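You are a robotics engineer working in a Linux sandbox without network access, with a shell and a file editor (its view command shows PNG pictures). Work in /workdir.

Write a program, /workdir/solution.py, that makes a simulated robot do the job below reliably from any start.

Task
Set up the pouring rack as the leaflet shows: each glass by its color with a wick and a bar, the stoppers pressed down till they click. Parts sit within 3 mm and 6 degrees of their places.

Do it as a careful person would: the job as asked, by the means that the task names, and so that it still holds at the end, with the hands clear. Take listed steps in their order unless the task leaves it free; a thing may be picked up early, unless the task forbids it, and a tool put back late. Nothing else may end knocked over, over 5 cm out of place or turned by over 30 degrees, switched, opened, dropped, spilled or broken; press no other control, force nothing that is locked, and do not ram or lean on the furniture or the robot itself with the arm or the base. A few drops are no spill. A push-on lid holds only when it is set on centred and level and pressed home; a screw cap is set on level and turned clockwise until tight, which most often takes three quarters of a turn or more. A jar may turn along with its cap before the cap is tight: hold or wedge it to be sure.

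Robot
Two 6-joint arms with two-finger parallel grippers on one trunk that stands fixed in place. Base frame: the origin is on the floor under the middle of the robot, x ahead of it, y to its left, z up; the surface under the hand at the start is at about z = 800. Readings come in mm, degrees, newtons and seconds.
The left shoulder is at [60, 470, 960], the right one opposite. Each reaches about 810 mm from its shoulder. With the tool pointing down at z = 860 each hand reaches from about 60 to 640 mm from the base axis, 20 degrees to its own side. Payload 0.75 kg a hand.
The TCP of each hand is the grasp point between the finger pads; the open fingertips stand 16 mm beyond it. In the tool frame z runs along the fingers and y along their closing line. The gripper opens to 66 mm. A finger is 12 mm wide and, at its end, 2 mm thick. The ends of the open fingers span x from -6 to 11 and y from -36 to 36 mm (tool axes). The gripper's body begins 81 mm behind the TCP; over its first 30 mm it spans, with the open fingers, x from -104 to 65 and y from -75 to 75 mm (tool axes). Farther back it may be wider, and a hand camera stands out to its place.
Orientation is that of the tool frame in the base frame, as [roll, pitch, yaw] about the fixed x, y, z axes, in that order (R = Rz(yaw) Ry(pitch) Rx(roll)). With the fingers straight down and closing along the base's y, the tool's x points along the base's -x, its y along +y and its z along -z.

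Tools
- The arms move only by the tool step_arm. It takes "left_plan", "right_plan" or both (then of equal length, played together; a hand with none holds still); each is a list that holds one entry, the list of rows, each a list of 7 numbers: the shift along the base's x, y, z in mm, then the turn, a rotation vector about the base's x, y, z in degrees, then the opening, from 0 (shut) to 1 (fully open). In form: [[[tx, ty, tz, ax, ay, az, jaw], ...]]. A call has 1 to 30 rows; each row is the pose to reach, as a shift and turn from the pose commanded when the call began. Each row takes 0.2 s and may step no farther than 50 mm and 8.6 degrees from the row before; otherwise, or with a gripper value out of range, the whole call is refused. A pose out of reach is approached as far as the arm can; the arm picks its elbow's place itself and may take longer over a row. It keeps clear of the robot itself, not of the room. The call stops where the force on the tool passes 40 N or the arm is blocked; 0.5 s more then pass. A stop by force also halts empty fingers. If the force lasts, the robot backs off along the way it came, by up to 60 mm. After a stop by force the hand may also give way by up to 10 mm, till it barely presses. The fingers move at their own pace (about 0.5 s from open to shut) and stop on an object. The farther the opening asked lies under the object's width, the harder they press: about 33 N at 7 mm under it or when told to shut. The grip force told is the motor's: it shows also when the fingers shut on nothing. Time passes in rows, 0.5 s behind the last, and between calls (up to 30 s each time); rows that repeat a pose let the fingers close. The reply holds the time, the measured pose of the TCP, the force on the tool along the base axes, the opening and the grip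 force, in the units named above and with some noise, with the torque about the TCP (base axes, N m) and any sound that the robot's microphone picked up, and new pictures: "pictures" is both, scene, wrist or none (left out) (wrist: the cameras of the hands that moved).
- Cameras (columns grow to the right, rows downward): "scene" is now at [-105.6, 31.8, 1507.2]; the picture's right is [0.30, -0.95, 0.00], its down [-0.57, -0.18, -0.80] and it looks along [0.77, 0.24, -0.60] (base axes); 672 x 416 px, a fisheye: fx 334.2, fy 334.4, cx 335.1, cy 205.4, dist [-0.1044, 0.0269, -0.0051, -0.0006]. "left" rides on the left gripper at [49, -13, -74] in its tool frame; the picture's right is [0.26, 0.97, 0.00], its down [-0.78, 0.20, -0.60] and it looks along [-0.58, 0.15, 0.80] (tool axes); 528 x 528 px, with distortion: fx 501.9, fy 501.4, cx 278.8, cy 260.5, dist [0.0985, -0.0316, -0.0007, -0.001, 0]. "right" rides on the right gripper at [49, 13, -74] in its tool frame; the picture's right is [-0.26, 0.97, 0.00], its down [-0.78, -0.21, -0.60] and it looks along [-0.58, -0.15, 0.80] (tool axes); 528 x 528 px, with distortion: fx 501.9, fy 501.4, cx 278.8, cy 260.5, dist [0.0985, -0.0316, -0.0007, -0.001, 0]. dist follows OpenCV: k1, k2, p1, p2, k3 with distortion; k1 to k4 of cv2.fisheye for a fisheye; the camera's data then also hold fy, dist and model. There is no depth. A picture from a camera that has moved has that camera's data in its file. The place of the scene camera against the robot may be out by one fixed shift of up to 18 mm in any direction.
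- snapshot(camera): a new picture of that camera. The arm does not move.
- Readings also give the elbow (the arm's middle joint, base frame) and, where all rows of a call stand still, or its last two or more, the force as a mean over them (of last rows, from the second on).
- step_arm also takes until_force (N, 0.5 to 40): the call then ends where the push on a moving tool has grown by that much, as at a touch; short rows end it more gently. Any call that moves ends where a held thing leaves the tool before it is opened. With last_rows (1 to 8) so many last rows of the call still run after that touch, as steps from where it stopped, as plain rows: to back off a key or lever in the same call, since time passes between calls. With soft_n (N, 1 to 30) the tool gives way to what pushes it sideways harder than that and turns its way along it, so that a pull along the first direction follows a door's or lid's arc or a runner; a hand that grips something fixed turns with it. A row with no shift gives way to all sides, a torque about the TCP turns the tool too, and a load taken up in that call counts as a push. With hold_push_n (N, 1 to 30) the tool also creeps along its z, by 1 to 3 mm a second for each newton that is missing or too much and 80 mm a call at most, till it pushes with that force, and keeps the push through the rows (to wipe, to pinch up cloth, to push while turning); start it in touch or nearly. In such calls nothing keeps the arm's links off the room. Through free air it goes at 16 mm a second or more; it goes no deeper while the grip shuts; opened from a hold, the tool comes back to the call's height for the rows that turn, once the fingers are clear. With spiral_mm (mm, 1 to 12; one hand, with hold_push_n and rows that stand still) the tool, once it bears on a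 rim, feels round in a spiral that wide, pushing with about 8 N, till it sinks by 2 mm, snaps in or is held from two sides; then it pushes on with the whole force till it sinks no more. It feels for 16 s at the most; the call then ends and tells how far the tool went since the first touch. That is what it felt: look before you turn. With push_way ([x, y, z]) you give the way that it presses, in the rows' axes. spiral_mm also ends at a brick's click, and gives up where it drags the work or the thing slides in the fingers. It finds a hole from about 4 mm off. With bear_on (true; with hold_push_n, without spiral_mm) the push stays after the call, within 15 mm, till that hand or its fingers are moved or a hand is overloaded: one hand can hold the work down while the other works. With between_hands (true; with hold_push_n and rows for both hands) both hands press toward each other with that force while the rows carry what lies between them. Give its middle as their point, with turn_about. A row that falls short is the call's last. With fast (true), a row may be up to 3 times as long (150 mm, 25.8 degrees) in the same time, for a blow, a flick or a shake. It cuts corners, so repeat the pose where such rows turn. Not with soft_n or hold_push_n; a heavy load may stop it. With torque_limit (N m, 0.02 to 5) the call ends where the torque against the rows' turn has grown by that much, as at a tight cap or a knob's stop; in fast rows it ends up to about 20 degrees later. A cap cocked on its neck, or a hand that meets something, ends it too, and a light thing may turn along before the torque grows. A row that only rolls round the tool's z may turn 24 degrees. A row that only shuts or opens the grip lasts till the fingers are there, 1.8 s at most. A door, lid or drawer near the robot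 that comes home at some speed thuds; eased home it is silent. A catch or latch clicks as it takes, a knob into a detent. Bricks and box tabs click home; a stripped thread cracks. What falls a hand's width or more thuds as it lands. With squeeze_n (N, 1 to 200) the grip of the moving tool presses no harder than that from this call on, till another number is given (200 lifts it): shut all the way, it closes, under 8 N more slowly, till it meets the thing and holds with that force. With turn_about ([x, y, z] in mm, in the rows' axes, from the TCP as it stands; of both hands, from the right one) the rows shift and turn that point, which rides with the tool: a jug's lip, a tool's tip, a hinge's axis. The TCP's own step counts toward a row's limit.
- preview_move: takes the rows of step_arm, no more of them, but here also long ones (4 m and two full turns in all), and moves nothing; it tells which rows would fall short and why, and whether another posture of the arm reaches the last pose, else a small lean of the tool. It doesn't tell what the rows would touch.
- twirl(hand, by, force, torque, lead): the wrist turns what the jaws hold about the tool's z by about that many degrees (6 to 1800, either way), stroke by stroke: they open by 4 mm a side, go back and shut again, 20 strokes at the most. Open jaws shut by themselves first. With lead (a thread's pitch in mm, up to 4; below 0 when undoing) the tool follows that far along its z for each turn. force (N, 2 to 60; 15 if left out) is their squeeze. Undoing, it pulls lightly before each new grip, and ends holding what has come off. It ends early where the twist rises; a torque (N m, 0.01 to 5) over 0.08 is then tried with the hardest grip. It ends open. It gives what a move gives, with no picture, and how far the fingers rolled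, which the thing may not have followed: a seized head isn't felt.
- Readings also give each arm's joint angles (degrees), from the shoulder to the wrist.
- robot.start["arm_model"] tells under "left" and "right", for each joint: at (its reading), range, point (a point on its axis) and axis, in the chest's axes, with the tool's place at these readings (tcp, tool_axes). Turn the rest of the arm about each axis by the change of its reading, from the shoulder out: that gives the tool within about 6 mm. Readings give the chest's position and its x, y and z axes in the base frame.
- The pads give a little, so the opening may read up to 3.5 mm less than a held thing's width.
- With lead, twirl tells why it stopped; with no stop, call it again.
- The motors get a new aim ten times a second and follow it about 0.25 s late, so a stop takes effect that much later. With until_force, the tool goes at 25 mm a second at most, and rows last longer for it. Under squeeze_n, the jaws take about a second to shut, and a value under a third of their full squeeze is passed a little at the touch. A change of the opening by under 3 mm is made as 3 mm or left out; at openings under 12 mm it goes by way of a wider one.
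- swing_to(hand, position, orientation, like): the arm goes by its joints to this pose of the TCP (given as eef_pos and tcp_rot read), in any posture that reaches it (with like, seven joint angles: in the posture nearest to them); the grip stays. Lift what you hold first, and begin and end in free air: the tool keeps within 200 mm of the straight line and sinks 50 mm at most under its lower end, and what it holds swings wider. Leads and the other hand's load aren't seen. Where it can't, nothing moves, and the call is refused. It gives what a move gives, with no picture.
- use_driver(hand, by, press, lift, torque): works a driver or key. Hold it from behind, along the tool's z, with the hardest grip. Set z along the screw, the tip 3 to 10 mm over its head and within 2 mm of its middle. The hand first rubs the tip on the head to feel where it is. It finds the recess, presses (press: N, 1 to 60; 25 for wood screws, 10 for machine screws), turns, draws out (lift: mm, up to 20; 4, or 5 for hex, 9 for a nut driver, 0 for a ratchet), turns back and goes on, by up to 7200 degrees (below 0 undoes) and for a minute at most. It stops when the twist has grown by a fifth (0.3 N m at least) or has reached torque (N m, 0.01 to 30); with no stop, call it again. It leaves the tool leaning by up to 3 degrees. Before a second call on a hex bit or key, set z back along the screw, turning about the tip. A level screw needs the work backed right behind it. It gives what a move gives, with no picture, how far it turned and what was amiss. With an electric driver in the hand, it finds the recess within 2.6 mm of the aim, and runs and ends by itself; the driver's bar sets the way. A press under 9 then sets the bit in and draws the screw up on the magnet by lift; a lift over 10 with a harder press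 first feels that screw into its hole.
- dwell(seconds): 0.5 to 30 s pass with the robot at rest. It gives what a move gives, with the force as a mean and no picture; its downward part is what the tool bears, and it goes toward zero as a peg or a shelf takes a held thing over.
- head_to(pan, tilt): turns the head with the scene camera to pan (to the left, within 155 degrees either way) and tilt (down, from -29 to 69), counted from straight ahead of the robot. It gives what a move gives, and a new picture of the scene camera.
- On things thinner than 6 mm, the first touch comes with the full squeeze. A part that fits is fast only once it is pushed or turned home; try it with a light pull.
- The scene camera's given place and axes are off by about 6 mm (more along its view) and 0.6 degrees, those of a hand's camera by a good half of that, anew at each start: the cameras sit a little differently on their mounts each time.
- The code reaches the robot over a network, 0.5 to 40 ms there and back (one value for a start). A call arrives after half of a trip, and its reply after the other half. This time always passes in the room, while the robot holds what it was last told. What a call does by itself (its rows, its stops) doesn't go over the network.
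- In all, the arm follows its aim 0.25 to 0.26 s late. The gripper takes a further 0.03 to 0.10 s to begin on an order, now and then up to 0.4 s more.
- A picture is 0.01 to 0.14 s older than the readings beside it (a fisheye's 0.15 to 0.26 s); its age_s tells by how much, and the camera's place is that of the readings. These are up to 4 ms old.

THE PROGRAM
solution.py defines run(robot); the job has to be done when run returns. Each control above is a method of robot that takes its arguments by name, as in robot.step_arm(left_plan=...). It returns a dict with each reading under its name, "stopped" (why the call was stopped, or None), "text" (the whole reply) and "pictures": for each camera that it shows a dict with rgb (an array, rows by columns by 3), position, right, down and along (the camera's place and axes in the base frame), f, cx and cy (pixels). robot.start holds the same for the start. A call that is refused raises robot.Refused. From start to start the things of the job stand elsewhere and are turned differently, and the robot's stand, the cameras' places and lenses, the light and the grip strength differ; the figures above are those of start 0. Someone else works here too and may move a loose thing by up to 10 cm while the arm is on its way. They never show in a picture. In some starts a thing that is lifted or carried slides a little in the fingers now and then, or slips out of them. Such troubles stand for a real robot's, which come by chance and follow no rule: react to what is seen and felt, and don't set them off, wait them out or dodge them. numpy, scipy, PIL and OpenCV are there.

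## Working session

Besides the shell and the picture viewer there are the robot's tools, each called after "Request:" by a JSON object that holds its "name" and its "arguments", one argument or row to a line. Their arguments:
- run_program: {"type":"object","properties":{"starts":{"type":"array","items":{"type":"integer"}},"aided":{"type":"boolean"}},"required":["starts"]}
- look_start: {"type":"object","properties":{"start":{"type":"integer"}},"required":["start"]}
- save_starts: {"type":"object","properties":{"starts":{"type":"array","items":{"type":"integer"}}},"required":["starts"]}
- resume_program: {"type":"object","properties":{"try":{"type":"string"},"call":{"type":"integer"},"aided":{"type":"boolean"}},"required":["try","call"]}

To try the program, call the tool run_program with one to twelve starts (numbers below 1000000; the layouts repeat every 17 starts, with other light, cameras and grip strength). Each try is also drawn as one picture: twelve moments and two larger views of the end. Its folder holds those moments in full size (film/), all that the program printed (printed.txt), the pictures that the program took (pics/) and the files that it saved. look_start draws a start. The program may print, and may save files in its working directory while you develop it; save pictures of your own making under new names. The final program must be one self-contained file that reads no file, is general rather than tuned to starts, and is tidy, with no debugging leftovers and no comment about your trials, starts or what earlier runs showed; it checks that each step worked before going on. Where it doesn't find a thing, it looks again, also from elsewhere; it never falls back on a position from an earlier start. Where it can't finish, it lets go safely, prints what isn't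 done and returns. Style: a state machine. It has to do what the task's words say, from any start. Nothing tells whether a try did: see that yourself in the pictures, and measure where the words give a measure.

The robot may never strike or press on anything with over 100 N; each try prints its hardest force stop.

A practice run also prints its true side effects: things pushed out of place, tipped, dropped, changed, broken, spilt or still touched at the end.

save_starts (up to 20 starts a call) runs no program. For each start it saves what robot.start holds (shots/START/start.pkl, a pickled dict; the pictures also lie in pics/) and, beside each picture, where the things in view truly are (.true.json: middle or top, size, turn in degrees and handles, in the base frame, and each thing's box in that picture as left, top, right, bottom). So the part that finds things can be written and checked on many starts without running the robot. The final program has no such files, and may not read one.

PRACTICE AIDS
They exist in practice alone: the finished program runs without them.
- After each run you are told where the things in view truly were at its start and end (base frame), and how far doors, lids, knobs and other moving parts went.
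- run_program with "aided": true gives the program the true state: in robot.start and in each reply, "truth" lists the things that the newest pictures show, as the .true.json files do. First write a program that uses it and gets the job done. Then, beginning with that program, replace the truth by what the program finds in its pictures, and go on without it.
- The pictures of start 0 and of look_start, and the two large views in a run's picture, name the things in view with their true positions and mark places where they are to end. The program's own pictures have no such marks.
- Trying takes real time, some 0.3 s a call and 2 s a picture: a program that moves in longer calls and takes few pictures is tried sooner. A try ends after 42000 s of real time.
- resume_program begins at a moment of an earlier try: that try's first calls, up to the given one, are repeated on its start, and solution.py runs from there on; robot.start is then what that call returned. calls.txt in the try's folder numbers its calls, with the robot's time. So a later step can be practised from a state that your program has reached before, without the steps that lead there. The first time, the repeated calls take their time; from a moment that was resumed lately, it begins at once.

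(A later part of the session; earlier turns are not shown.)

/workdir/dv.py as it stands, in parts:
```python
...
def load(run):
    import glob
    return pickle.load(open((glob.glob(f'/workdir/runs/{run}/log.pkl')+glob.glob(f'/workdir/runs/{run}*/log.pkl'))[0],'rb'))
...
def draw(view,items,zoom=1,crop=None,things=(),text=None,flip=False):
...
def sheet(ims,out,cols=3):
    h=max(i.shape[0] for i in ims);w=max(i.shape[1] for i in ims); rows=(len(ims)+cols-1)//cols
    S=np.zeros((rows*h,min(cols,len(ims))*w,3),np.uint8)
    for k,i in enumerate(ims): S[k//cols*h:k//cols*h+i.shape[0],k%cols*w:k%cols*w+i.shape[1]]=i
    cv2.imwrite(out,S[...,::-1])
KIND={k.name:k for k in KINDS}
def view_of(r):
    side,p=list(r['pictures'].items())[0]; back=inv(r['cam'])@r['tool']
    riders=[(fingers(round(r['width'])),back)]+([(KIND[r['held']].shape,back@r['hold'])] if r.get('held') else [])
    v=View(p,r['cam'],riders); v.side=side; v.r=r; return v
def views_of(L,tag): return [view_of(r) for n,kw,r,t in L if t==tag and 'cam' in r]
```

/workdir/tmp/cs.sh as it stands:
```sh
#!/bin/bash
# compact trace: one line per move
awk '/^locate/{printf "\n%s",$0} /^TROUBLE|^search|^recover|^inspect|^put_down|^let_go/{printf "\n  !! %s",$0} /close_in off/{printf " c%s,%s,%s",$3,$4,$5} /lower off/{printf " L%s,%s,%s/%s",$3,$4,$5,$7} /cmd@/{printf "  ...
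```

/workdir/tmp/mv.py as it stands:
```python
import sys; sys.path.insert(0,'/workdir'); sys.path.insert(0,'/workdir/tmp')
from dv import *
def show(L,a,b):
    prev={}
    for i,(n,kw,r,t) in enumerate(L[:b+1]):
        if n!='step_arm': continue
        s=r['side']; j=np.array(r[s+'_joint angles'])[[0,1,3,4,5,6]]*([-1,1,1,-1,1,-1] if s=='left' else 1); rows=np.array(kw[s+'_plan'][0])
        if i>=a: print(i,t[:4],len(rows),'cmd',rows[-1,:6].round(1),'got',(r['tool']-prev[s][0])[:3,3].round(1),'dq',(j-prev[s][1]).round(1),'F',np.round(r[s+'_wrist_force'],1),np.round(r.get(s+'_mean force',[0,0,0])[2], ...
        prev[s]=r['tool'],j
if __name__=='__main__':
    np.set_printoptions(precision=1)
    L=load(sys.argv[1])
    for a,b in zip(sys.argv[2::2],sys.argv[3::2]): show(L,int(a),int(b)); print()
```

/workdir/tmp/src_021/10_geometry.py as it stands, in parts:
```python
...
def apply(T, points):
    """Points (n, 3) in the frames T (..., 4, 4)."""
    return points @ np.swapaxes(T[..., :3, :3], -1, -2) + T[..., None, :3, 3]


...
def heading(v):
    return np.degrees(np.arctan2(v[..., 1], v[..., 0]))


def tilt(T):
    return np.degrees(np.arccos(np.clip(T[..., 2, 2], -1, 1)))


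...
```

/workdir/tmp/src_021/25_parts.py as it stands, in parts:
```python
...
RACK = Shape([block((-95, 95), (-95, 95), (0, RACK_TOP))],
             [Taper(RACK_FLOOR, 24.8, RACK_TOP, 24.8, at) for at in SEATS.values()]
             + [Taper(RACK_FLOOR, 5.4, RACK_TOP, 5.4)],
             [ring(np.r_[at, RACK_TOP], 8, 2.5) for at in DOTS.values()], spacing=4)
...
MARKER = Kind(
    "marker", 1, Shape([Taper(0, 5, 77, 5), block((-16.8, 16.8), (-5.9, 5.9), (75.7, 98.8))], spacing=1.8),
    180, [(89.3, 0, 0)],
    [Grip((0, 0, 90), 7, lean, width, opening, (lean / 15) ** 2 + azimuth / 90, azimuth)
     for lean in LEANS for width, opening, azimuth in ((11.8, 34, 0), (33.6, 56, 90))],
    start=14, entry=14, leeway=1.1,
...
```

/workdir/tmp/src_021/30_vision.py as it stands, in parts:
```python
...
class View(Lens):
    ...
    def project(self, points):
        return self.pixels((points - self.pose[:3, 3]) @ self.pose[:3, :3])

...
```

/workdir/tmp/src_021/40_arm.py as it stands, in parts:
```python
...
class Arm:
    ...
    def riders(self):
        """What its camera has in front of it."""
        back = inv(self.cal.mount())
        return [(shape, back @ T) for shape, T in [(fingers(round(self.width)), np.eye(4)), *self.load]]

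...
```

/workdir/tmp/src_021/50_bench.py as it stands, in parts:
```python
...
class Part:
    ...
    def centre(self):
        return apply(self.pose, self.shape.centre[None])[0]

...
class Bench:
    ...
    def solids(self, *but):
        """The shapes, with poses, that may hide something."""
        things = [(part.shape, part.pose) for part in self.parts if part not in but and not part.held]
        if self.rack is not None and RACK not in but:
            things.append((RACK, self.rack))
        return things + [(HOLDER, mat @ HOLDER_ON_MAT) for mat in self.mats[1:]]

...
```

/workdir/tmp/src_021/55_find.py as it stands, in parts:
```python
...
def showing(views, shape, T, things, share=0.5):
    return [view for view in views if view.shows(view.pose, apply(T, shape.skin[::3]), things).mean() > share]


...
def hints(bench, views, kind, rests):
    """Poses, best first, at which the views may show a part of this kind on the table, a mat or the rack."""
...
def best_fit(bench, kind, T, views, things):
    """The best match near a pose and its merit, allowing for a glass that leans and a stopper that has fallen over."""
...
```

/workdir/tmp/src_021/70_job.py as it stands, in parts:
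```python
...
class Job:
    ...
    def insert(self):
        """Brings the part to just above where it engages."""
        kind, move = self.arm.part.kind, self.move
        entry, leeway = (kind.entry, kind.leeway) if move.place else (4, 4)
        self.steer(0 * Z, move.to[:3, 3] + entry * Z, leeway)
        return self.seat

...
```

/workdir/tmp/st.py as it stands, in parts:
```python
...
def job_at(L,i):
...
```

```bash
cd /workdir && export OMP_NUM_THREADS=1 OPENBLAS_NUM_THREADS=1; cat dv.py; python3 tmp/v.py 021_start33 435-441,448-452 3 420; grep -n "marker" runs/021_start33/trace.txt | head; python3 - <<'E'
import sys; sys.path.insert(0,'/workdir/tmp')
from st import *
L=load('021_start33')
for i in (434,446,460):
    B=[r['bench'] for n,kw,r,t in L[:i+1] if 'bench' in r][-1]
    print(i,[(k,T[:3,3].round(),round(tilt(T)),round(heading(T[:3,0]))) for (k,T,s),p in zip(B['parts'],B['placed']) if not p and k in('marker','bar')])
print([ (t['name'],t.get('middle') or t.get('top')) for t in L[0][2]['truth'] if 'mark' in t['name'] or 'bar' in t['name']])
E
```

```text
"""dev drawing helpers"""
import sys; sys.path.insert(0,'/workdir')
from lib import *
import pickle,time
np.set_printoptions(suppress=True,linewidth=200,precision=2)
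def load(run):
    import glob
    return pickle.load(open((glob.glob(f'/workdir/runs/{run}/log.pkl')+glob.glob(f'/workdir/runs/{run}*/log.pkl'))[0],'rb'))
def head(s):
    import glob
    return load(glob.glob(f'/workdir/runs/01[34]_start{s}')[0].split('/')[-1])
def draw(view,items,zoom=1,crop=None,things=(),text=None,flip=False):
    im=np.clip(view.rgb,0,255).astype(np.uint8); o=np.zeros(2)
    if crop is not None:
        c,h=crop; o=np.rint(np.array(c)-h); im=cv2.warpAffine(im,np.float32([[1,0,-o[0]],[0,1,-o[1]]]),(2*h,2*h))
    im=cv2.resize(im,None,fx=zoom,fy=zoom,interpolation=cv2.INTER_CUBIC)
    cols=[(255,0,255),(0,255,0),(0,200,255),(255,255,0)]
    for k,(shape,T) in enumerate(items):
        e=view.outline(shape,T,things) if isinstance(shape,Shape) else shape
        if len(e)==0: continue
        for p in (view.project(apply(T,e[:,:3]))-o+.5)*zoom-.5:
            if abs(p).max()<1e4: cv2.circle(im,(int(p[0]*16),int(p[1]*16)),14,cols[k%4],-1,cv2.LINE_AA,4)
    if flip: im=np.ascontiguousarray(im[::-1,::-1])
    if text: cv2.putText(im,text,(4,14),0,.45,(255,255,0),1,cv2.LINE_AA)
    return im
def sheet(ims,out,cols=3):
    h=max(i.shape[0] for i in ims);w=max(i.shape[1] for i in ims); rows=(len(ims)+cols-1)//cols
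    S=np.zeros((rows*h,min(cols,len(ims))*w,3),np.uint8)
    for k,i in enumerate(ims): S[k//cols*h:k//cols*h+i.shape[0],k%cols*w:k%cols*w+i.shape[1]]=i
    cv2.imwrite(out,S[...,::-1])
KIND={k.name:k for k in KINDS}
def view_of(r):
    side,p=list(r['pictures'].items())[0]; back=inv(r['cam'])@r['tool']
    riders=[(fingers(round(r['width'])),back)]+([(KIND[r['held']].shape,back@r['hold'])] if r.get('held') else [])
    v=View(p,r['cam'],riders); v.side=side; v.r=r; return v
def views_of(L,tag): return [view_of(r) for n,kw,r,t in L if t==tag and 'cam' in r]
156:     fit marker 1 0.50/0.50 [0.1 0.1 -0.0 2.9 -0.8 -0.7]
434 [('bar', array([ 402., -429.,  808.]), 1, -1), ('bar', array([ 402., -369.,  808.]), 1, -1), ('bar', array([ 436., -324.,  805.]), 6, -4), ('bar', array([ 420., -259.,  808.]), 2, 109), ('marker', array([224., 226., 798.]), 87, 179)]
446 [('bar', array([ 402., -429.,  808.]), 1, -1), ('bar', array([ 403., -369.,  809.]), 1, -1), ('bar', array([ 436., -324.,  805.]), 6, -4), ('bar', array([ 420., -259.,  808.]), 2, 109), ('marker', array([224., 226., 798.]), 87, 179)]
460 [('bar', array([ 402., -429.,  808.]), 1, -1), ('bar', array([ 403., -369.,  808.]), 0, -1), ('bar', array([ 436., -324.,  805.]), 6, -4), ('bar', array([ 420., -259.,  808.]), 2, 109), ('marker', array([224., 226., 798.]), 87, 179)]
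[('wick bar', None), ('wick bar', None), ('wick bar', None), ('wick bar', None), ('scent marker', None)]
```

View /workdir/tmp/a.png

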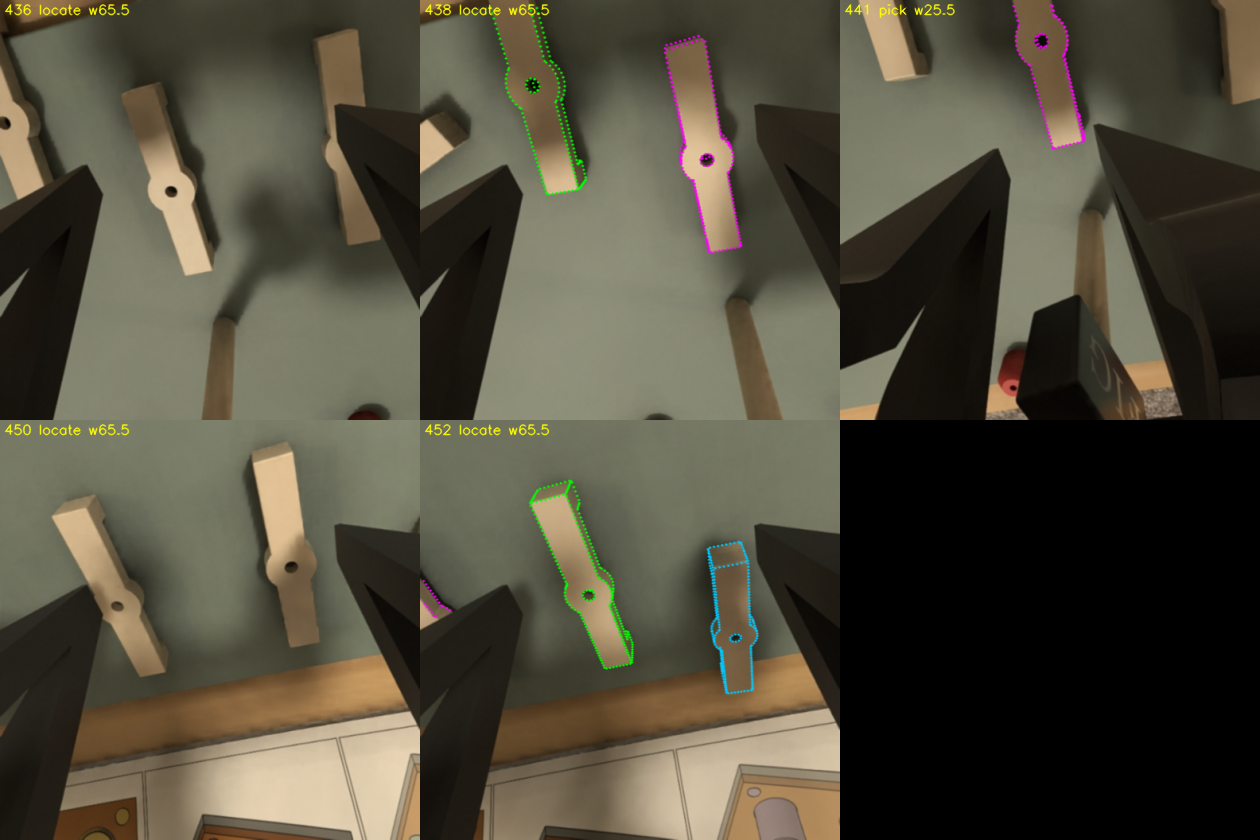

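```bash
cd /workdir && export OMP_NUM_THREADS=1 OPENBLAS_NUM_THREADS=1; cat > tmp/s1.py <<'E'
from st import *
L=load(sys.argv[1])
tr={t['name']:t for t in L[0][2]['truth']}
print(tr['scent marker'])
i=max(i for i,x in enumerate(L) if x[3]=='survey')
J=job_at(L,i); b=J.bench
views=views_of(L,'survey')
m=[p for p in b.parts if p.kind is MARKER][0]; b.parts.remove(m)
things=b.solids()
H=hints(b,views,MARKER,MARKER.rests[:1])
ims=[]
for T in H[:12]:
    seen=showing(views,MARKER.shape,T,things)
    if len(seen)<2: print(T[:3,3],len(seen)); continue
    T2,sure=best_fit(b,MARKER,T,seen,things); print(T[:3,3],len(seen),T2[:3,3],round(sure,2))
    if len(ims)<8:
        for v in seen[:4]: ims.append(draw(v,[(MARKER.shape,T2)],crop=(v.project(apply(T2,MARKER.shape.centre[None]))[0],120),things=things,zoom=1.3))
seen=showing(views,MARKER.shape,m.pose,things)
print(best_fit(b,MARKER,m.pose,seen,things)[1])
for v in seen[:4]: ims.append(draw(v,[(MARKER.shape,m.pose)],crop=(v.project(m.centre),120),things=things,zoom=1.3))
sheet(ims,'/workdir/tmp/a.png',4)
E
python3 tmp/s1.py 021_start33
```

```text
{'name': 'scent marker', 'centre': [336.0, -370.0, 857.0], 'size': [34.0, 12.0, 99.0], 'yaw': 13.0, 'tilt': 0, 'foot_top_z': [808.0, 907.0]}
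[ 333.24 -366.69  808.  ] 1
[ 177.01 -508.99  800.  ] 1
[367.13 409.53 800.  ] 3 [375.51 412.91 802.82] 0.34
[440.99 302.89 808.  ] 4 [443.56 293.41 806.66] 0.31
[ 358.13 -426.    808.  ] 3 [ 361.45 -417.88  809.83] 0.39
[ 191.39 -498.72  800.  ] 2 [ 194.56 -499.56  802.12] 0.41
[510.73  83.7  800.  ] 2 [505.92  75.92 797.56] 0.34
[210.38 115.09 800.  ] 3 [220.85 110.89 792.36] 0.41
[ 402.59 -249.08  808.  ] 4 [ 416.75 -241.49  805.73] 0.32
[450.51 330.75 808.  ] 4 [475.24 335.24 805.78] 0.44
[494.57 321.07 800.  ] 3 [487.34 325.33 804.7 ] 0.39
[403.86 271.5  808.  ] 4 [412.46 270.61 811.14] 0.41
0.6639739413680782
```

View /workdir/tmp/a.png

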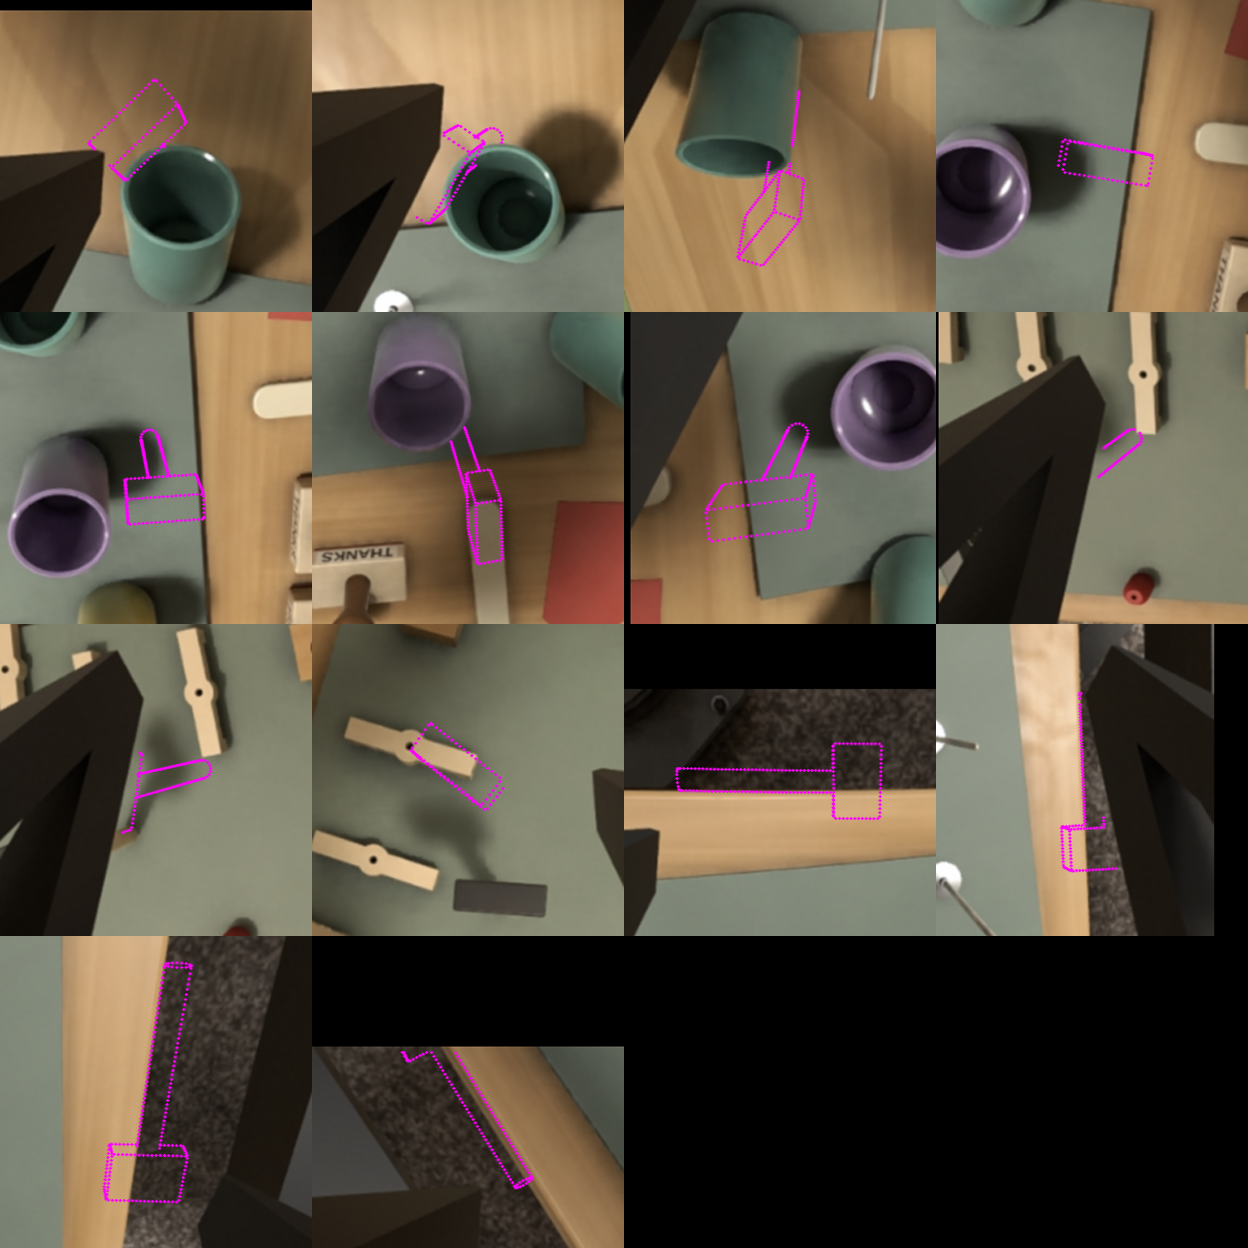

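```bash
cd /workdir && export OMP_NUM_THREADS=1 OPENBLAS_NUM_THREADS=1; for r in 22 24 25; do echo == $r; sed -n '/^locate.* marker/,$p' runs/021_start$r/trace.txt | grep -v "fit " | cut -c1-170 | head -42; done
```

```text
== 22
locate@821 marker right lean 24 from [501. -95. 849.] tilt 0.0 to marker
pick@825
choose@828
search@828
choose@839
locate@839 marker right lean 24 from [500. -95. 849.] tilt 0.0 to marker
pick@845
choose@848
search@848
choose@859
locate@859 marker right lean 24 from [501. -94. 849.] tilt 0.0 to marker
pick@865
   close_in off [-0.8 -0.4 0.4] rot [-0.1 -0.7 -0.4] F 1.98 q [30. 43. 58. 28. 78. 86.]
   hold@875 [0.2 0.1 -0.5 0.1 -0.3 -0.0] w 10.9 
carry@875
   hold@877 [0.1 -0.0 -0.4 0.0 -0.2 -0.0] w 10.9 
   hold@879 [0.1 0.0 -0.3 0.2 -0.3 -0.0] w 10.9 
insert@879
   close_in off [-0.4 -0.1 -0.6] rot [0.3 -0.1 0.2] F 1.66 q [ 46.  41.  55.  22.  66. 135.]
   hold@885 [-0.9 0.0 0.8 0.1 -0.6 -0.1] w 10.9 SLIDE
seat@885
   lower off [-1.4 -1.7 -9.7] dF 5.9
   cmd@888 spiral F 9.39
   hold@891 [0.3 0.0 -1.2 -0.0 -1.7 -0.3] w 10.9 SLIDE
TROUBLE seat 891 the marker stops 10 mm above its place
recover@891
   hold@893 [0.3 0.0 -1.3 -0.1 -1.9 -0.4] w 10.9 
carry@893
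   hold@895 [0.3 0.0 -1.3 -0.1 -1.9 -0.3] w 10.9 
   hold@897 [0.8 -0.0 -0.9 -0.1 -2.1 -0.3] w 10.9 
insert@897
   close_in off [-1.0 -0.2 -0.5] rot [0.5 0.3 0.3] F 1.36 q [ 45.  41.  57.  25.  64. 133.]
   hold@903 [0.3 0.0 -1.3 -0.1 -1.8 -0.4] w 10.9 
seat@903
   lower off [-1.4 -0.6 -9.6] dF 4.9
   cmd@906 spiral F 9.21
   hold@908 [1.8 0.2 -3.6 0.1 -3.6 -0.1] w 10.9 SLIDE
TROUBLE seat 908 the marker stops 10 mm above its place
recover@908
   hold@910 [1.8 0.2 -3.6 0.2 -3.8 -0.1] w 10.9 
carry@910
   hold@912 [2.1 0.1 -3.5 -0.0 -3.6 -0.3] w 10.9 
== 24
locate@920 marker right lean 0 from [ 423. -534.  857.] tilt 0.0 to marker
pick@924
   close_in off [-0.5 0.3 -0.0] rot [-0.2 -0.2 -0.6] F 1.59 q [-11.   8. 110.  -4.  64. 112.]
   hold@934 [-0.3 0.1 1.3 0.4 0.1 0.1] w 10.8 SLIDE
carry@934
   hold@937 [-0.3 0.2 1.4 0.4 0.1 0.0] w 10.8 
   hold@939 [-0.3 0.1 1.4 0.4 0.0 0.1] w 10.8 
insert@939
   close_in off [-0.4 0.2 0.2] rot [-0.2 -0.0 -0.2] F 1.55 q [ 43.  34.  65.  -4.  83. 130.]
   hold@945 [-0.3 0.1 1.4 0.3 0.0 0.1] w 10.8 
seat@945
   lower off [-0.3 0.1 -8.9] dF 7.5
   cmd@948 spiral F 7.26
TROUBLE seat 948 the right arm stopped: stopped in row 3 (right hand): it sank and bears again, or is held from two sides; the commanded pose is now the measured one
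recover@948
   hold@950 [-0.2 0.2 1.4 0.6 -0.7 0.2] w 10.8 
carry@950
   hold@952 [-0.2 0.2 1.4 0.6 -0.8 0.3] w 10.8 
   hold@954 [-0.2 0.2 1.4 0.6 -0.8 0.3] w 10.8 
insert@954
   close_in off [0.7 0.4 1.4] rot [-0.5 -0.0 0.3] F 0.44 q [ 43.  33.  66.  -4.  82. 129.]
   hold@960 [-0.4 0.1 1.3 0.3 -0.2 0.3] w 10.8 
seat@960
   lower off [-1.7 -1.8 -9.0] dF 10.0
   cmd@963 spiral F 8.28
TROUBLE seat 963 the right arm stopped: stopped in row 3 (right hand): it sank and bears again, or is held from two sides; the commanded pose is now the measured one
recover@963
   hold@965 [-0.6 0.1 1.2 0.6 -0.3 0.2] w 10.8 
carry@965
   hold@967 [-0.1 0.2 1.4 0.8 -1.7 0.3] w 10.8 
   hold@969 [-0.1 0.2 1.4 0.8 -2.0 0.3] w 10.8 SLIDE
insert@969
   close_in off [0.2 0.8 -0.3] rot [-0.1 -0.3 -0.1] F 1.51 q [ 42.  32.  69.  -3.  80. 129.]
   hold@975 [-0.1 0.1 1.4 0.7 -2.0 0.3] w 10.8 
seat@975
   lower off [-0.7 -0.2 -8.7] dF 4.5
   cmd@978 spiral F 7.81
TROUBLE seat 978 the right arm stopped: stopped in row 3 (right hand): it sank and bears again, or is held from two sides; the commanded pose is now the measured one
recover@978
put_down@979
insert@979
   close_in off [-1.1 -0.3 -0.8] rot [-0.0 0.3 0.0] F 1.48 q [  61.   46.   48.   -5.   88. -124.]
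== 25
locate@759 marker right lean 0 from [ 468. -414.  858.] tilt 0.0 to marker
pick@764
   close_in off [-0.3 0.0 -0.4] rot [0.1 -0.7 0.2] F 1.17 q [  7.  15. 101.   0.  65. -49.]
   hold@774 [-0.2 0.2 0.4 -0.3 0.3 0.0] w 11.0 
carry@774
   hold@777 [0.0 0.1 0.3 -0.2 0.2 0.1] w 11.0 
   hold@779 [-0.5 0.1 0.3 -0.2 0.5 0.0] w 11.0 
insert@779
   close_in off [-0.9 -0.6 -0.0] rot [0.1 0.1 0.3] F 1.04 q [ 52.  46.  43.   0.  92. 139.]
   hold@785 [-0.5 0.1 0.3 -0.1 0.4 -0.0] w 11.0 
seat@785
   lower off [-1.6 -1.4 -10.9] dF 7.6
   cmd@788 spiral F 7.57
TROUBLE seat 788 the right arm stopped: stopped in row 3 (right hand): it sank and bears again, or is held from two sides; the commanded pose is now the measured one
recover@788
   hold@790 [-0.5 0.1 0.3 -0.1 0.4 -0.0] w 11.0 
carry@790
   hold@792 [-0.5 0.1 0.3 -0.1 0.4 -0.0] w 11.0 
   hold@794 [-0.4 0.1 3.1 1.1 -3.4 0.2] w 11.0 SLIDE
insert@794
   close_in off [-0.3 -0.6 -0.4] rot [0.1 -0.2 0.2] F 1.7 q [ 52.  41.  51.   2.  85. 139.]
   hold@800 [-0.4 0.0 3.0 0.9 -3.4 0.2] w 11.0 
seat@800
   lower off [-0.9 -1.2 -8.8] dF 5.8
   cmd@803 spiral F 9.29
   hold@805 [0.2 0.1 0.2 1.3 -6.4 0.4] w 11.0 SLIDE
TROUBLE seat 805 the marker stops 8 mm above its place
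recover@805
   hold@807 [0.2 0.1 0.1 1.2 -6.4 0.4] w 11.0 
carry@807
   hold@809 [0.2 0.1 0.1 1.2 -6.5 0.3] w 11.0 
   hold@811 [0.2 0.1 0.1 1.1 -6.5 0.4] w 11.0 
insert@811
   close_in off [-0.9 0.1 -0.7] rot [0.5 -0.1 0.0] F 1.34 q [ 51.  38.  57.   4.  79. 137.]
   hold@817 [0.2 0.1 0.1 0.9 -6.4 0.2] w 11.0 
   close_in off [-0.2 0.2 -0.9] rot [-0.3 0.0 -0.1] F 0.28 q [ 51.  39.  55.   4.  81. 138.]
   hold@822 [0.2 0.0 0.1 0.8 -6.5 0.2] w 11.0 
seat@822
   lower off [-0.7 -1.2 -8.0] dF 6.7
   cmd@825 spiral F 9.18
   hold@828 [0.9 0.0 -3.0 0.7 -8.4 0.3] w 11.0 SLIDE
TROUBLE seat 828 the marker stops 8 mm above its place
```

```bash
cd /workdir && export OMP_NUM_THREADS=1 OPENBLAS_NUM_THREADS=1; cat > tmp/v2.py <<'E'
"""v2.py RUN:idx ... : crops round the held part's origin, with rack overlay and raw"""
import sys; sys.path.insert(0,'/workdir')
from dv import *
ims=[]; H=int(sys.argv[1]); cache={}
for tok in sys.argv[2:]:
    run,i=tok.split(':'); i=int(i); L=cache.setdefault(run,None) or load(run); cache[run]=L; r=L[i][2]
    v=view_of(r); v.riders=v.riders[:1]; T=r['tool']@r['hold']
    rack=[T for x in L[:i+1] for nm,T,m in x[2].get('fits',[]) if nm=='rack'][-1]
    c=v.project(T[:3,3])
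    for items in ([(KIND[r['held']].shape,T),(RACK,rack)],[]):
        ims.append(draw(v,items,crop=(c,H),zoom=150/H,text=tok))
sheet(ims,'/workdir/tmp/a.png',4)
E
python3 tmp/v2.py 60 021_start22:885 021_start22:891 021_start22:903 021_start24:945 021_start24:960 021_start25:785 021_start25:800 021_start25:805; python3 tmp/mv.py 021_start24 945 949 960 964 975 979; python3 tmp/mv.py 021_start25 785 789 800 804
```

```text
946 seat 3 cmd [-0.5  0.2 -3.4  0.   0.   0. ] got [-0.2  0.  -3. ] dq [ 0.   0.1  0.6  0.  -0.7  0. ] F [1.  1.  1.3] 1.9 z 927.4  
947 seat 3 cmd [-0.3  0.  -3.9  0.   0.   0. ] got [-0.2 -0.1 -1.9] dq [ 0.  -0.1  0.4  0.  -0.4  0.2] F [3.4 0.4 9.2] 9.1 z 925.5  
948 seat 3 cmd [0. 0. 0. 0. 0. 0.] got [ -1.    0.6 -11.2] dq [ 0.1 -0.1  2.4  0.  -3.   0.1] F [0.1 0.6 3.1] 7.3 z 914.2  stopped in row 3 (right hand): it sank and bears again, or is held from two sides; the commanded pose is now the measured one
949 reco 7 cmd [ 0.4  0.3 60.2  1.1 -1.2 -0.3] got [-0.2  0.  49.7] dq [ 0.  -1.9 -6.3  0.   7.9 -0.2] F [ 0.6  0.6 -3. ] -2.7 z 963.9  

961 seat 3 cmd [ 0.8 -1.  -4.2  0.   0.   0. ] got [ 0.5  0.6 -2.9] dq [ 0.   0.   0.5  0.  -0.9  0. ] F [0.5 0.3 1.9] 1.7 z 926.7  
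962 seat 3 cmd [ 0.2 -1.6 -5.6  0.   0.   0. ] got [ 0.6  0.2 -0.9] dq [ 0.   0.   0.2 -0.1 -0.4  0. ] F [ 0.8  1.9 12. ] 10.5 z 925.8  
963 seat 3 cmd [0. 0. 0. 0. 0. 0.] got [ -1.7  -2.6 -12. ] dq [-0.2 -1.5  4.9  0.5 -5.3 -0.5] F [-1.4 -1.9  1.4] 8.3 z 913.8  stopped in row 3 (right hand): it sank and bears again, or is held from two sides; the commanded pose is now the measured one
964 reco 7 cmd [ 0.6  0.3 60.   1.1 -1.3 -0.5] got [-0.4 -0.3 50.3] dq [ 0.  -2.1 -6.2  0.   8.1  0. ] F [ 0.7  0.4 -1.7] -2.5 z 964.2  

976 seat 3 cmd [-0.1  0.8 -3.6  0.   0.   0. ] got [ 0.4  1.4 -3.4] dq [ 0.   0.3  0.1  0.  -0.5  0. ] F [ 0.7 -0.8  1.8] 1.8 z 927.5  
977 seat 3 cmd [-0.1 -0.9 -3.8  0.   0.   0. ] got [-0.  -0.4 -2.2] dq [ 0.   0.   0.5  0.  -0.5  0.1] F [1.6 0.2 6.1] 6.0 z 925.3  
978 seat 3 cmd [0. 0. 0. 0. 0. 0.] got [ -1.9  -0.7 -12. ] dq [ 0.  -0.9  3.9  0.2 -4.5  0.1] F [-1.9 -0.5  0.9] 7.8 z 913.3  stopped in row 3 (right hand): it sank and bears again, or is held from two sides; the commanded pose is now the measured one
979 reco 7 cmd [ 0.7  0.3 60.   1.1 -1.3 -0.6] got [-0.1  0.3 48.5] dq [ 0.  -1.9 -6.1  0.1  7.8  0. ] F [ 0.2  0.3 -3.2] -2.5 z 961.8  

786 seat 3 cmd [-0.7  0.6 -3.5  0.   0.   0. ] got [-0.1 -0.1 -3. ] dq [ 0.   0.   0.6  0.1 -0.6  0. ] F [3.1 3.3 5.3] 4.7 z 926.7  
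787 seat 3 cmd [-0.4  0.4 -4.   0.   0.   0. ] got [ 0.5  0.7 -0.2] dq [ 0.  -0.2  0.2  0.  -0.5  0. ] F [2.7 3.4 8.8] 8.7 z 926.5  
788 seat 3 cmd [0. 0. 0. 0. 0. 0.] got [  1.    2.5 -11.3] dq [ 0.   0.   2.3  0.3 -3.   0. ] F [2.7 2.3 2.1] 7.6 z 915.2  stopped in row 3 (right hand): it sank and bears again, or is held from two sides; the commanded pose is now the measured one
789 reco 7 cmd [ 0.2 -0.2 48.1  0.2 -0.2 -0.2] got [ 0.   0.3 50.5] dq [  0.    0.7 -11.    0.   10.    0. ] F [-4.7 -7.3 -2.3] -2.0 z 965.7  

801 seat 3 cmd [-0.1 -0.1 -3.6  0.   0.   0. ] got [ 0.5  0.4 -3.3] dq [ 0.   0.1  0.6  0.  -0.7  0. ] F [-0.1  0.3  1.7] 1.4 z 929.5  
802 seat 3 cmd [-0.4  0.1 -4.   0.   0.   0. ] got [-0.3 -0.1 -2.4] dq [ 0.   0.   0.5  0.  -0.5  0. ] F [3.4 2.3 8.3] 7.5 z 927.1  
803 seat 3 cmd [0. 0. 0. 0. 0. 0.] got [ 0.9  3.6 -3.2] dq [ 0.1 -0.1  0.7  0.1 -1.8  0.1] F [-2.  -0.5 10.8] 9.3 z 923.9  
804 seat 4 cmd [ 1.3  1.8  9.2  1.  -0.7 -0. ] got [-0.4  0.  -0. ] dq [ 0.   0.1 -0.1  0.1  0.2  0. ] F [-2.2 -3.   2.5] 2.9 z 923.9  
```

View /workdir/tmp/a.png

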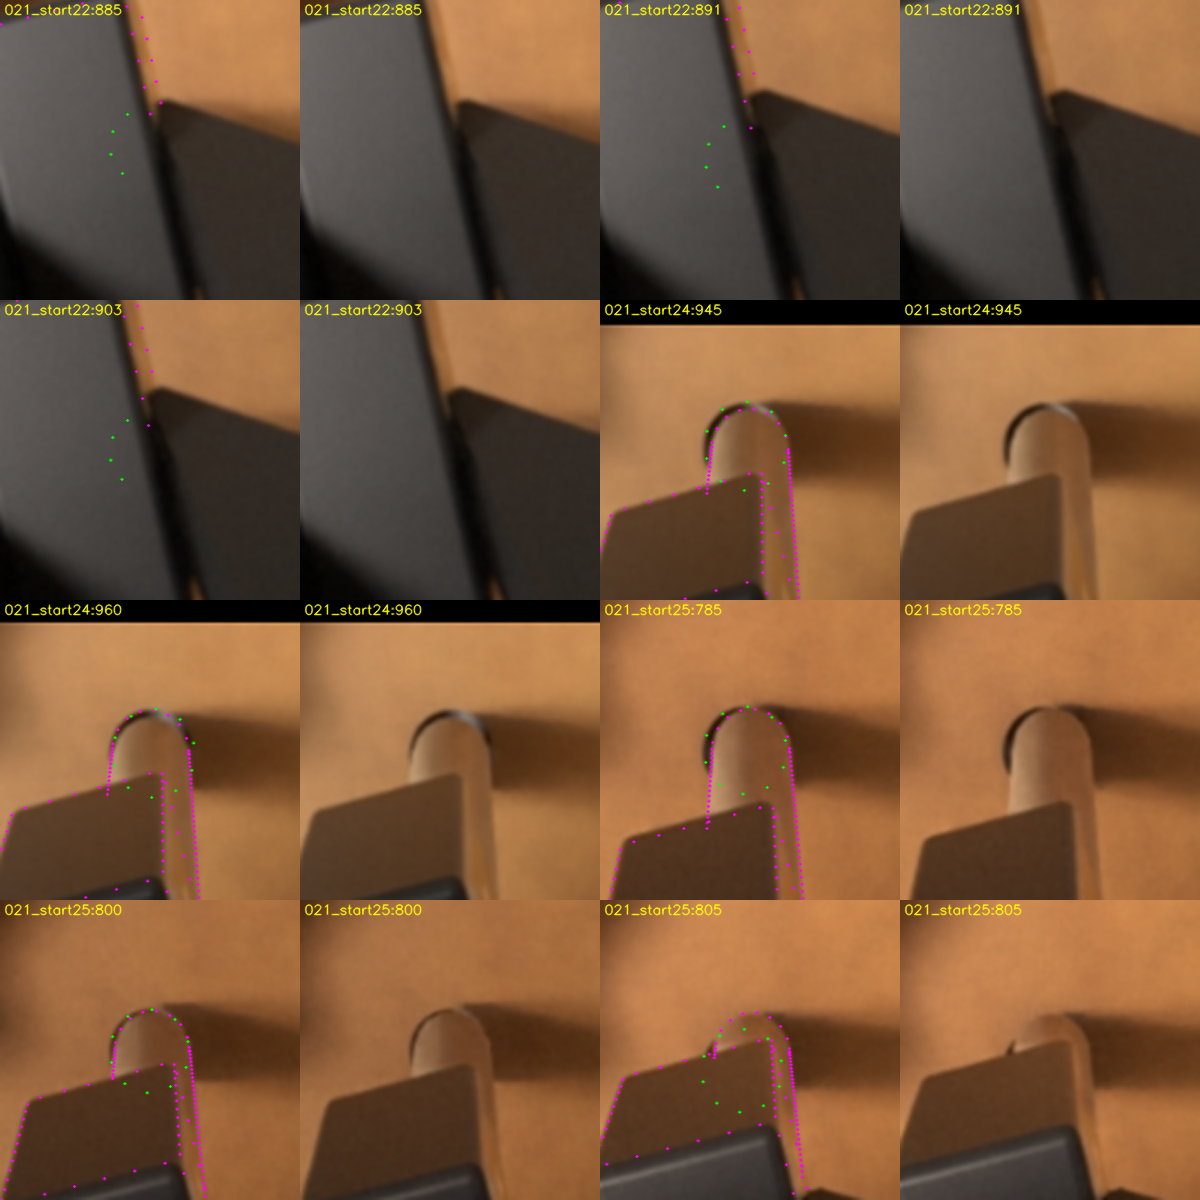

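```bash
cd /workdir && export OMP_NUM_THREADS=1 OPENBLAS_NUM_THREADS=1; bash tmp/cs.sh runs/021_start29 | sed -n '/stopper/,$p' | cut -c1-230 | head -30; python3 tmp/mv.py 021_start29 709 716 812 818; python3 tmp/v.py 021_start29 705-720,778-787,808-818 4 330
```

```text
@655 stopper right lean 24 to stopper c-0.4,0.1,-0.3 c0.1,0.0,-0.6 L1.2,0.2,0.7/-0.1 c-1.2,0.4,-0.3 L-0.8,-0.9,-1.2/2.2 snap16.81 V0.73/0.70:-0.7,0.1,-0.0,1.2,0.0,0.0
@703 stopper right lean 42 tilt 89.0 to stopper c-0.3,-0.7,0.3
  !! TROUBLE pick 716 the fingers shut to 0.0 mm on the stopper
  !! recover@716
@718 stopper right lean 35 to stopper c-0.5,-0.6,-0.1 c-0.1,0.0,1.6 L1.9,0.8,0.1/-0.0 c0.6,-0.2,0.6 L-0.2,-0.3,-2.1/1.1 snap19.11 V0.81/0.80:0.3,-0.1,0.5,0.1,0.6,0.0
@770 stopper right lean 52 tilt 89.0 to stopper
@775 stopper right lean 42 tilt 89.0 to stopper c0.4,-0.3,0.1
  !! TROUBLE pick 787 the fingers shut to 0.0 mm on the stopper
  !! recover@787
@789 stopper right lean 52 tilt 90.0 to stopper
  !! search@794
@803 stopper right lean -135 tilt 171.0 to  485. -295.  816.
@807 stopper right lean 42 tilt 90.0 to stopper
  !! TROUBLE pick 818 the right arm stopped: stopped in row 4 (right hand): the force on the tool passed its limit at 40 N (the readings are from after the stop); the commanded pose is now the measured one
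  !! recover@818
@819 stopper right lean 52 tilt 89.0 to stopper c-0.8,0.1,-0.0 c-0.4,1.1,-0.2 L0.9,0.3,0.2/0.4 c-0.3,-0.1,-0.8 L-0.2,-0.7,-3.1/1.3 snap19.7 V0.77/0.69:-0.4,0.5,1.0,-0.2,0.5,0.0
@869 stopper right lean 12 to stopper c0.7,0.4,0.5 c0.8,0.9,2.0 L-0.7,-0.5,0.7/0.1 c0.9,-0.7,-0.4 L0.8,-1.1,-1.6/1.1 snap19.79 V0.76/0.75:-0.7,0.4,1.2,-0.5,0.2,-0.0
@917 marker right lean 12 to marker c0.0,-0.2,-1.1 c-0.1,-0.2,0.2 L-1.5,-1.6,-10.2/5.1 spiral7.11
  !! TROUBLE seat 945 the right arm stopped: stopped in row 3 (right hand): it sank and bears again, or is held from two sides; the commanded pose is now the measured one
  !! recover@945 c-1.5,0.3,1.0 c2.3,0.3,2.1 c-1.4,0.6,0.4 c0.6,0.2,-0.3 L-0.7,-1.2,-8.0/5.5 spiral9.31 V0.44/0.41:0.6,-1.2,0.2,1.8,1.5,-0.1
  !! TROUBLE verify 985 the marker is not seen in its place
  !! recover@985
  !! search@986
@995 marker right lean 12 tilt 7.0 to marker c0.8,0.2,0.0 c-0.1,0.3,-0.3 L0.1,0.4,0.5/0.8 V0.88/0.86:-0.4,-0.7,-0.8,0.7,0.1,0.4
709 pick 3 cmd [0. 0. 0. 0. 0. 0.] got [-0.8 -1.2 -0.4] dq [ 0.  -0.1  0.   0.4  0.   0. ] F [ 0.7  1.9 -2.9] -2.8 z 842.4  
710 pick 4 cmd [ 4.2  2.1 18.3  0.2 -0.8 -0.8] got [ 2.7 -2.1 16.4] dq [-0.3 -4.  -0.7  4.7  1.4 -6.4] F [-0.9  0.1 -3.5] -3.4 z 858.8  
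712 pick 9 cmd [  8.2  14.3 -32.8  -0.3   0.4  -0.1] got [ 13.1  19.  -26.2] dq [-0.6  9.6 -3.8 -6.6 -1.3  9.2] F [1.3 1.3 2.1] 1.7 z 832.7  
713 pick 4 cmd [-8.1 -9.5 -8.4  0.   0.   0. ] got [-7.4 -8.7 -8.2] dq [ 0.4  1.   2.4 -3.3 -0.1  5.2] F [1.2 0.4 2.3] 2.3 z 824.5  
714 pick 3 cmd [-4.  -5.6 -3.4  0.   0.   0. ] got [-4.4 -5.9 -3.7] dq [ 0.1  0.4  1.4 -1.6  0.   2.5] F [1.9 0.5 0.1] 1.7 z 820.7  
715 pick 3 cmd [-1.8 -2.9 -1.8  0.   0.   0. ] got [-1.4 -2.2 -2.1] dq [ 0.1  0.4  0.7 -1.2  0.   1.5] F [1.2 0.9 1.3] 2.5 z 818.7  
716 pick 3 cmd [0. 0. 0. 0. 0. 0.] got [-0.7 -1.  -0.4] dq [ 0.   0.   0.   0.4  0.  -0.1] F [0.5 0.5 0.3] 0.5 z 818.3  

813 pick 3 cmd [0. 0. 0. 0. 0. 0.] got [ 0.3 -0.4 -0.3] dq [-0.1 -0.1  0.1 -0.1 -0.2  0. ] F [ 0.5  3.1 -2.4] -2.2 z 843.3  
814 pick 4 cmd [ 0.8  0.6 16.4  0.5  0.2 -0.8] got [-1.5 -2.9 15.6] dq [-0.3 -4.   0.   2.2  2.2 -3.6] F [-0.8  0.4 -2.5] -3.1 z 859.0  
816 pick 9 cmd [  8.1   9.5 -32.3  -0.7   0.3   0. ] got [ 12.1  12.1 -27.8] dq [-0.8  8.4 -2.9 -3.2 -3.4  5.2] F [2.  2.9 2.7] 2.9 z 831.2  
817 pick 4 cmd [-6.6 -5.3 -7.2  0.   0.   0. ] got [-2.8  1.  -1.3] dq [ 1.2  0.   1.2 -1.7 -0.6  2.2] F [-0.8  6.4 17.8] 16.8 z 829.9  
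818 pick 4 cmd [ -7.1 -10.1  -9.3   0.    0.    0. ] got [ 0.1 -0.9  0.5] dq [ 1.  -0.1  1.5 -3.  -0.1  3.2] F [-1.4  1.1  7.6] 37.2 z 830.4  stopped in row 4 (right hand): the force on the tool passed its limit at 40 N (the readings are from after the stop); the commanded pose is now the measured one
```

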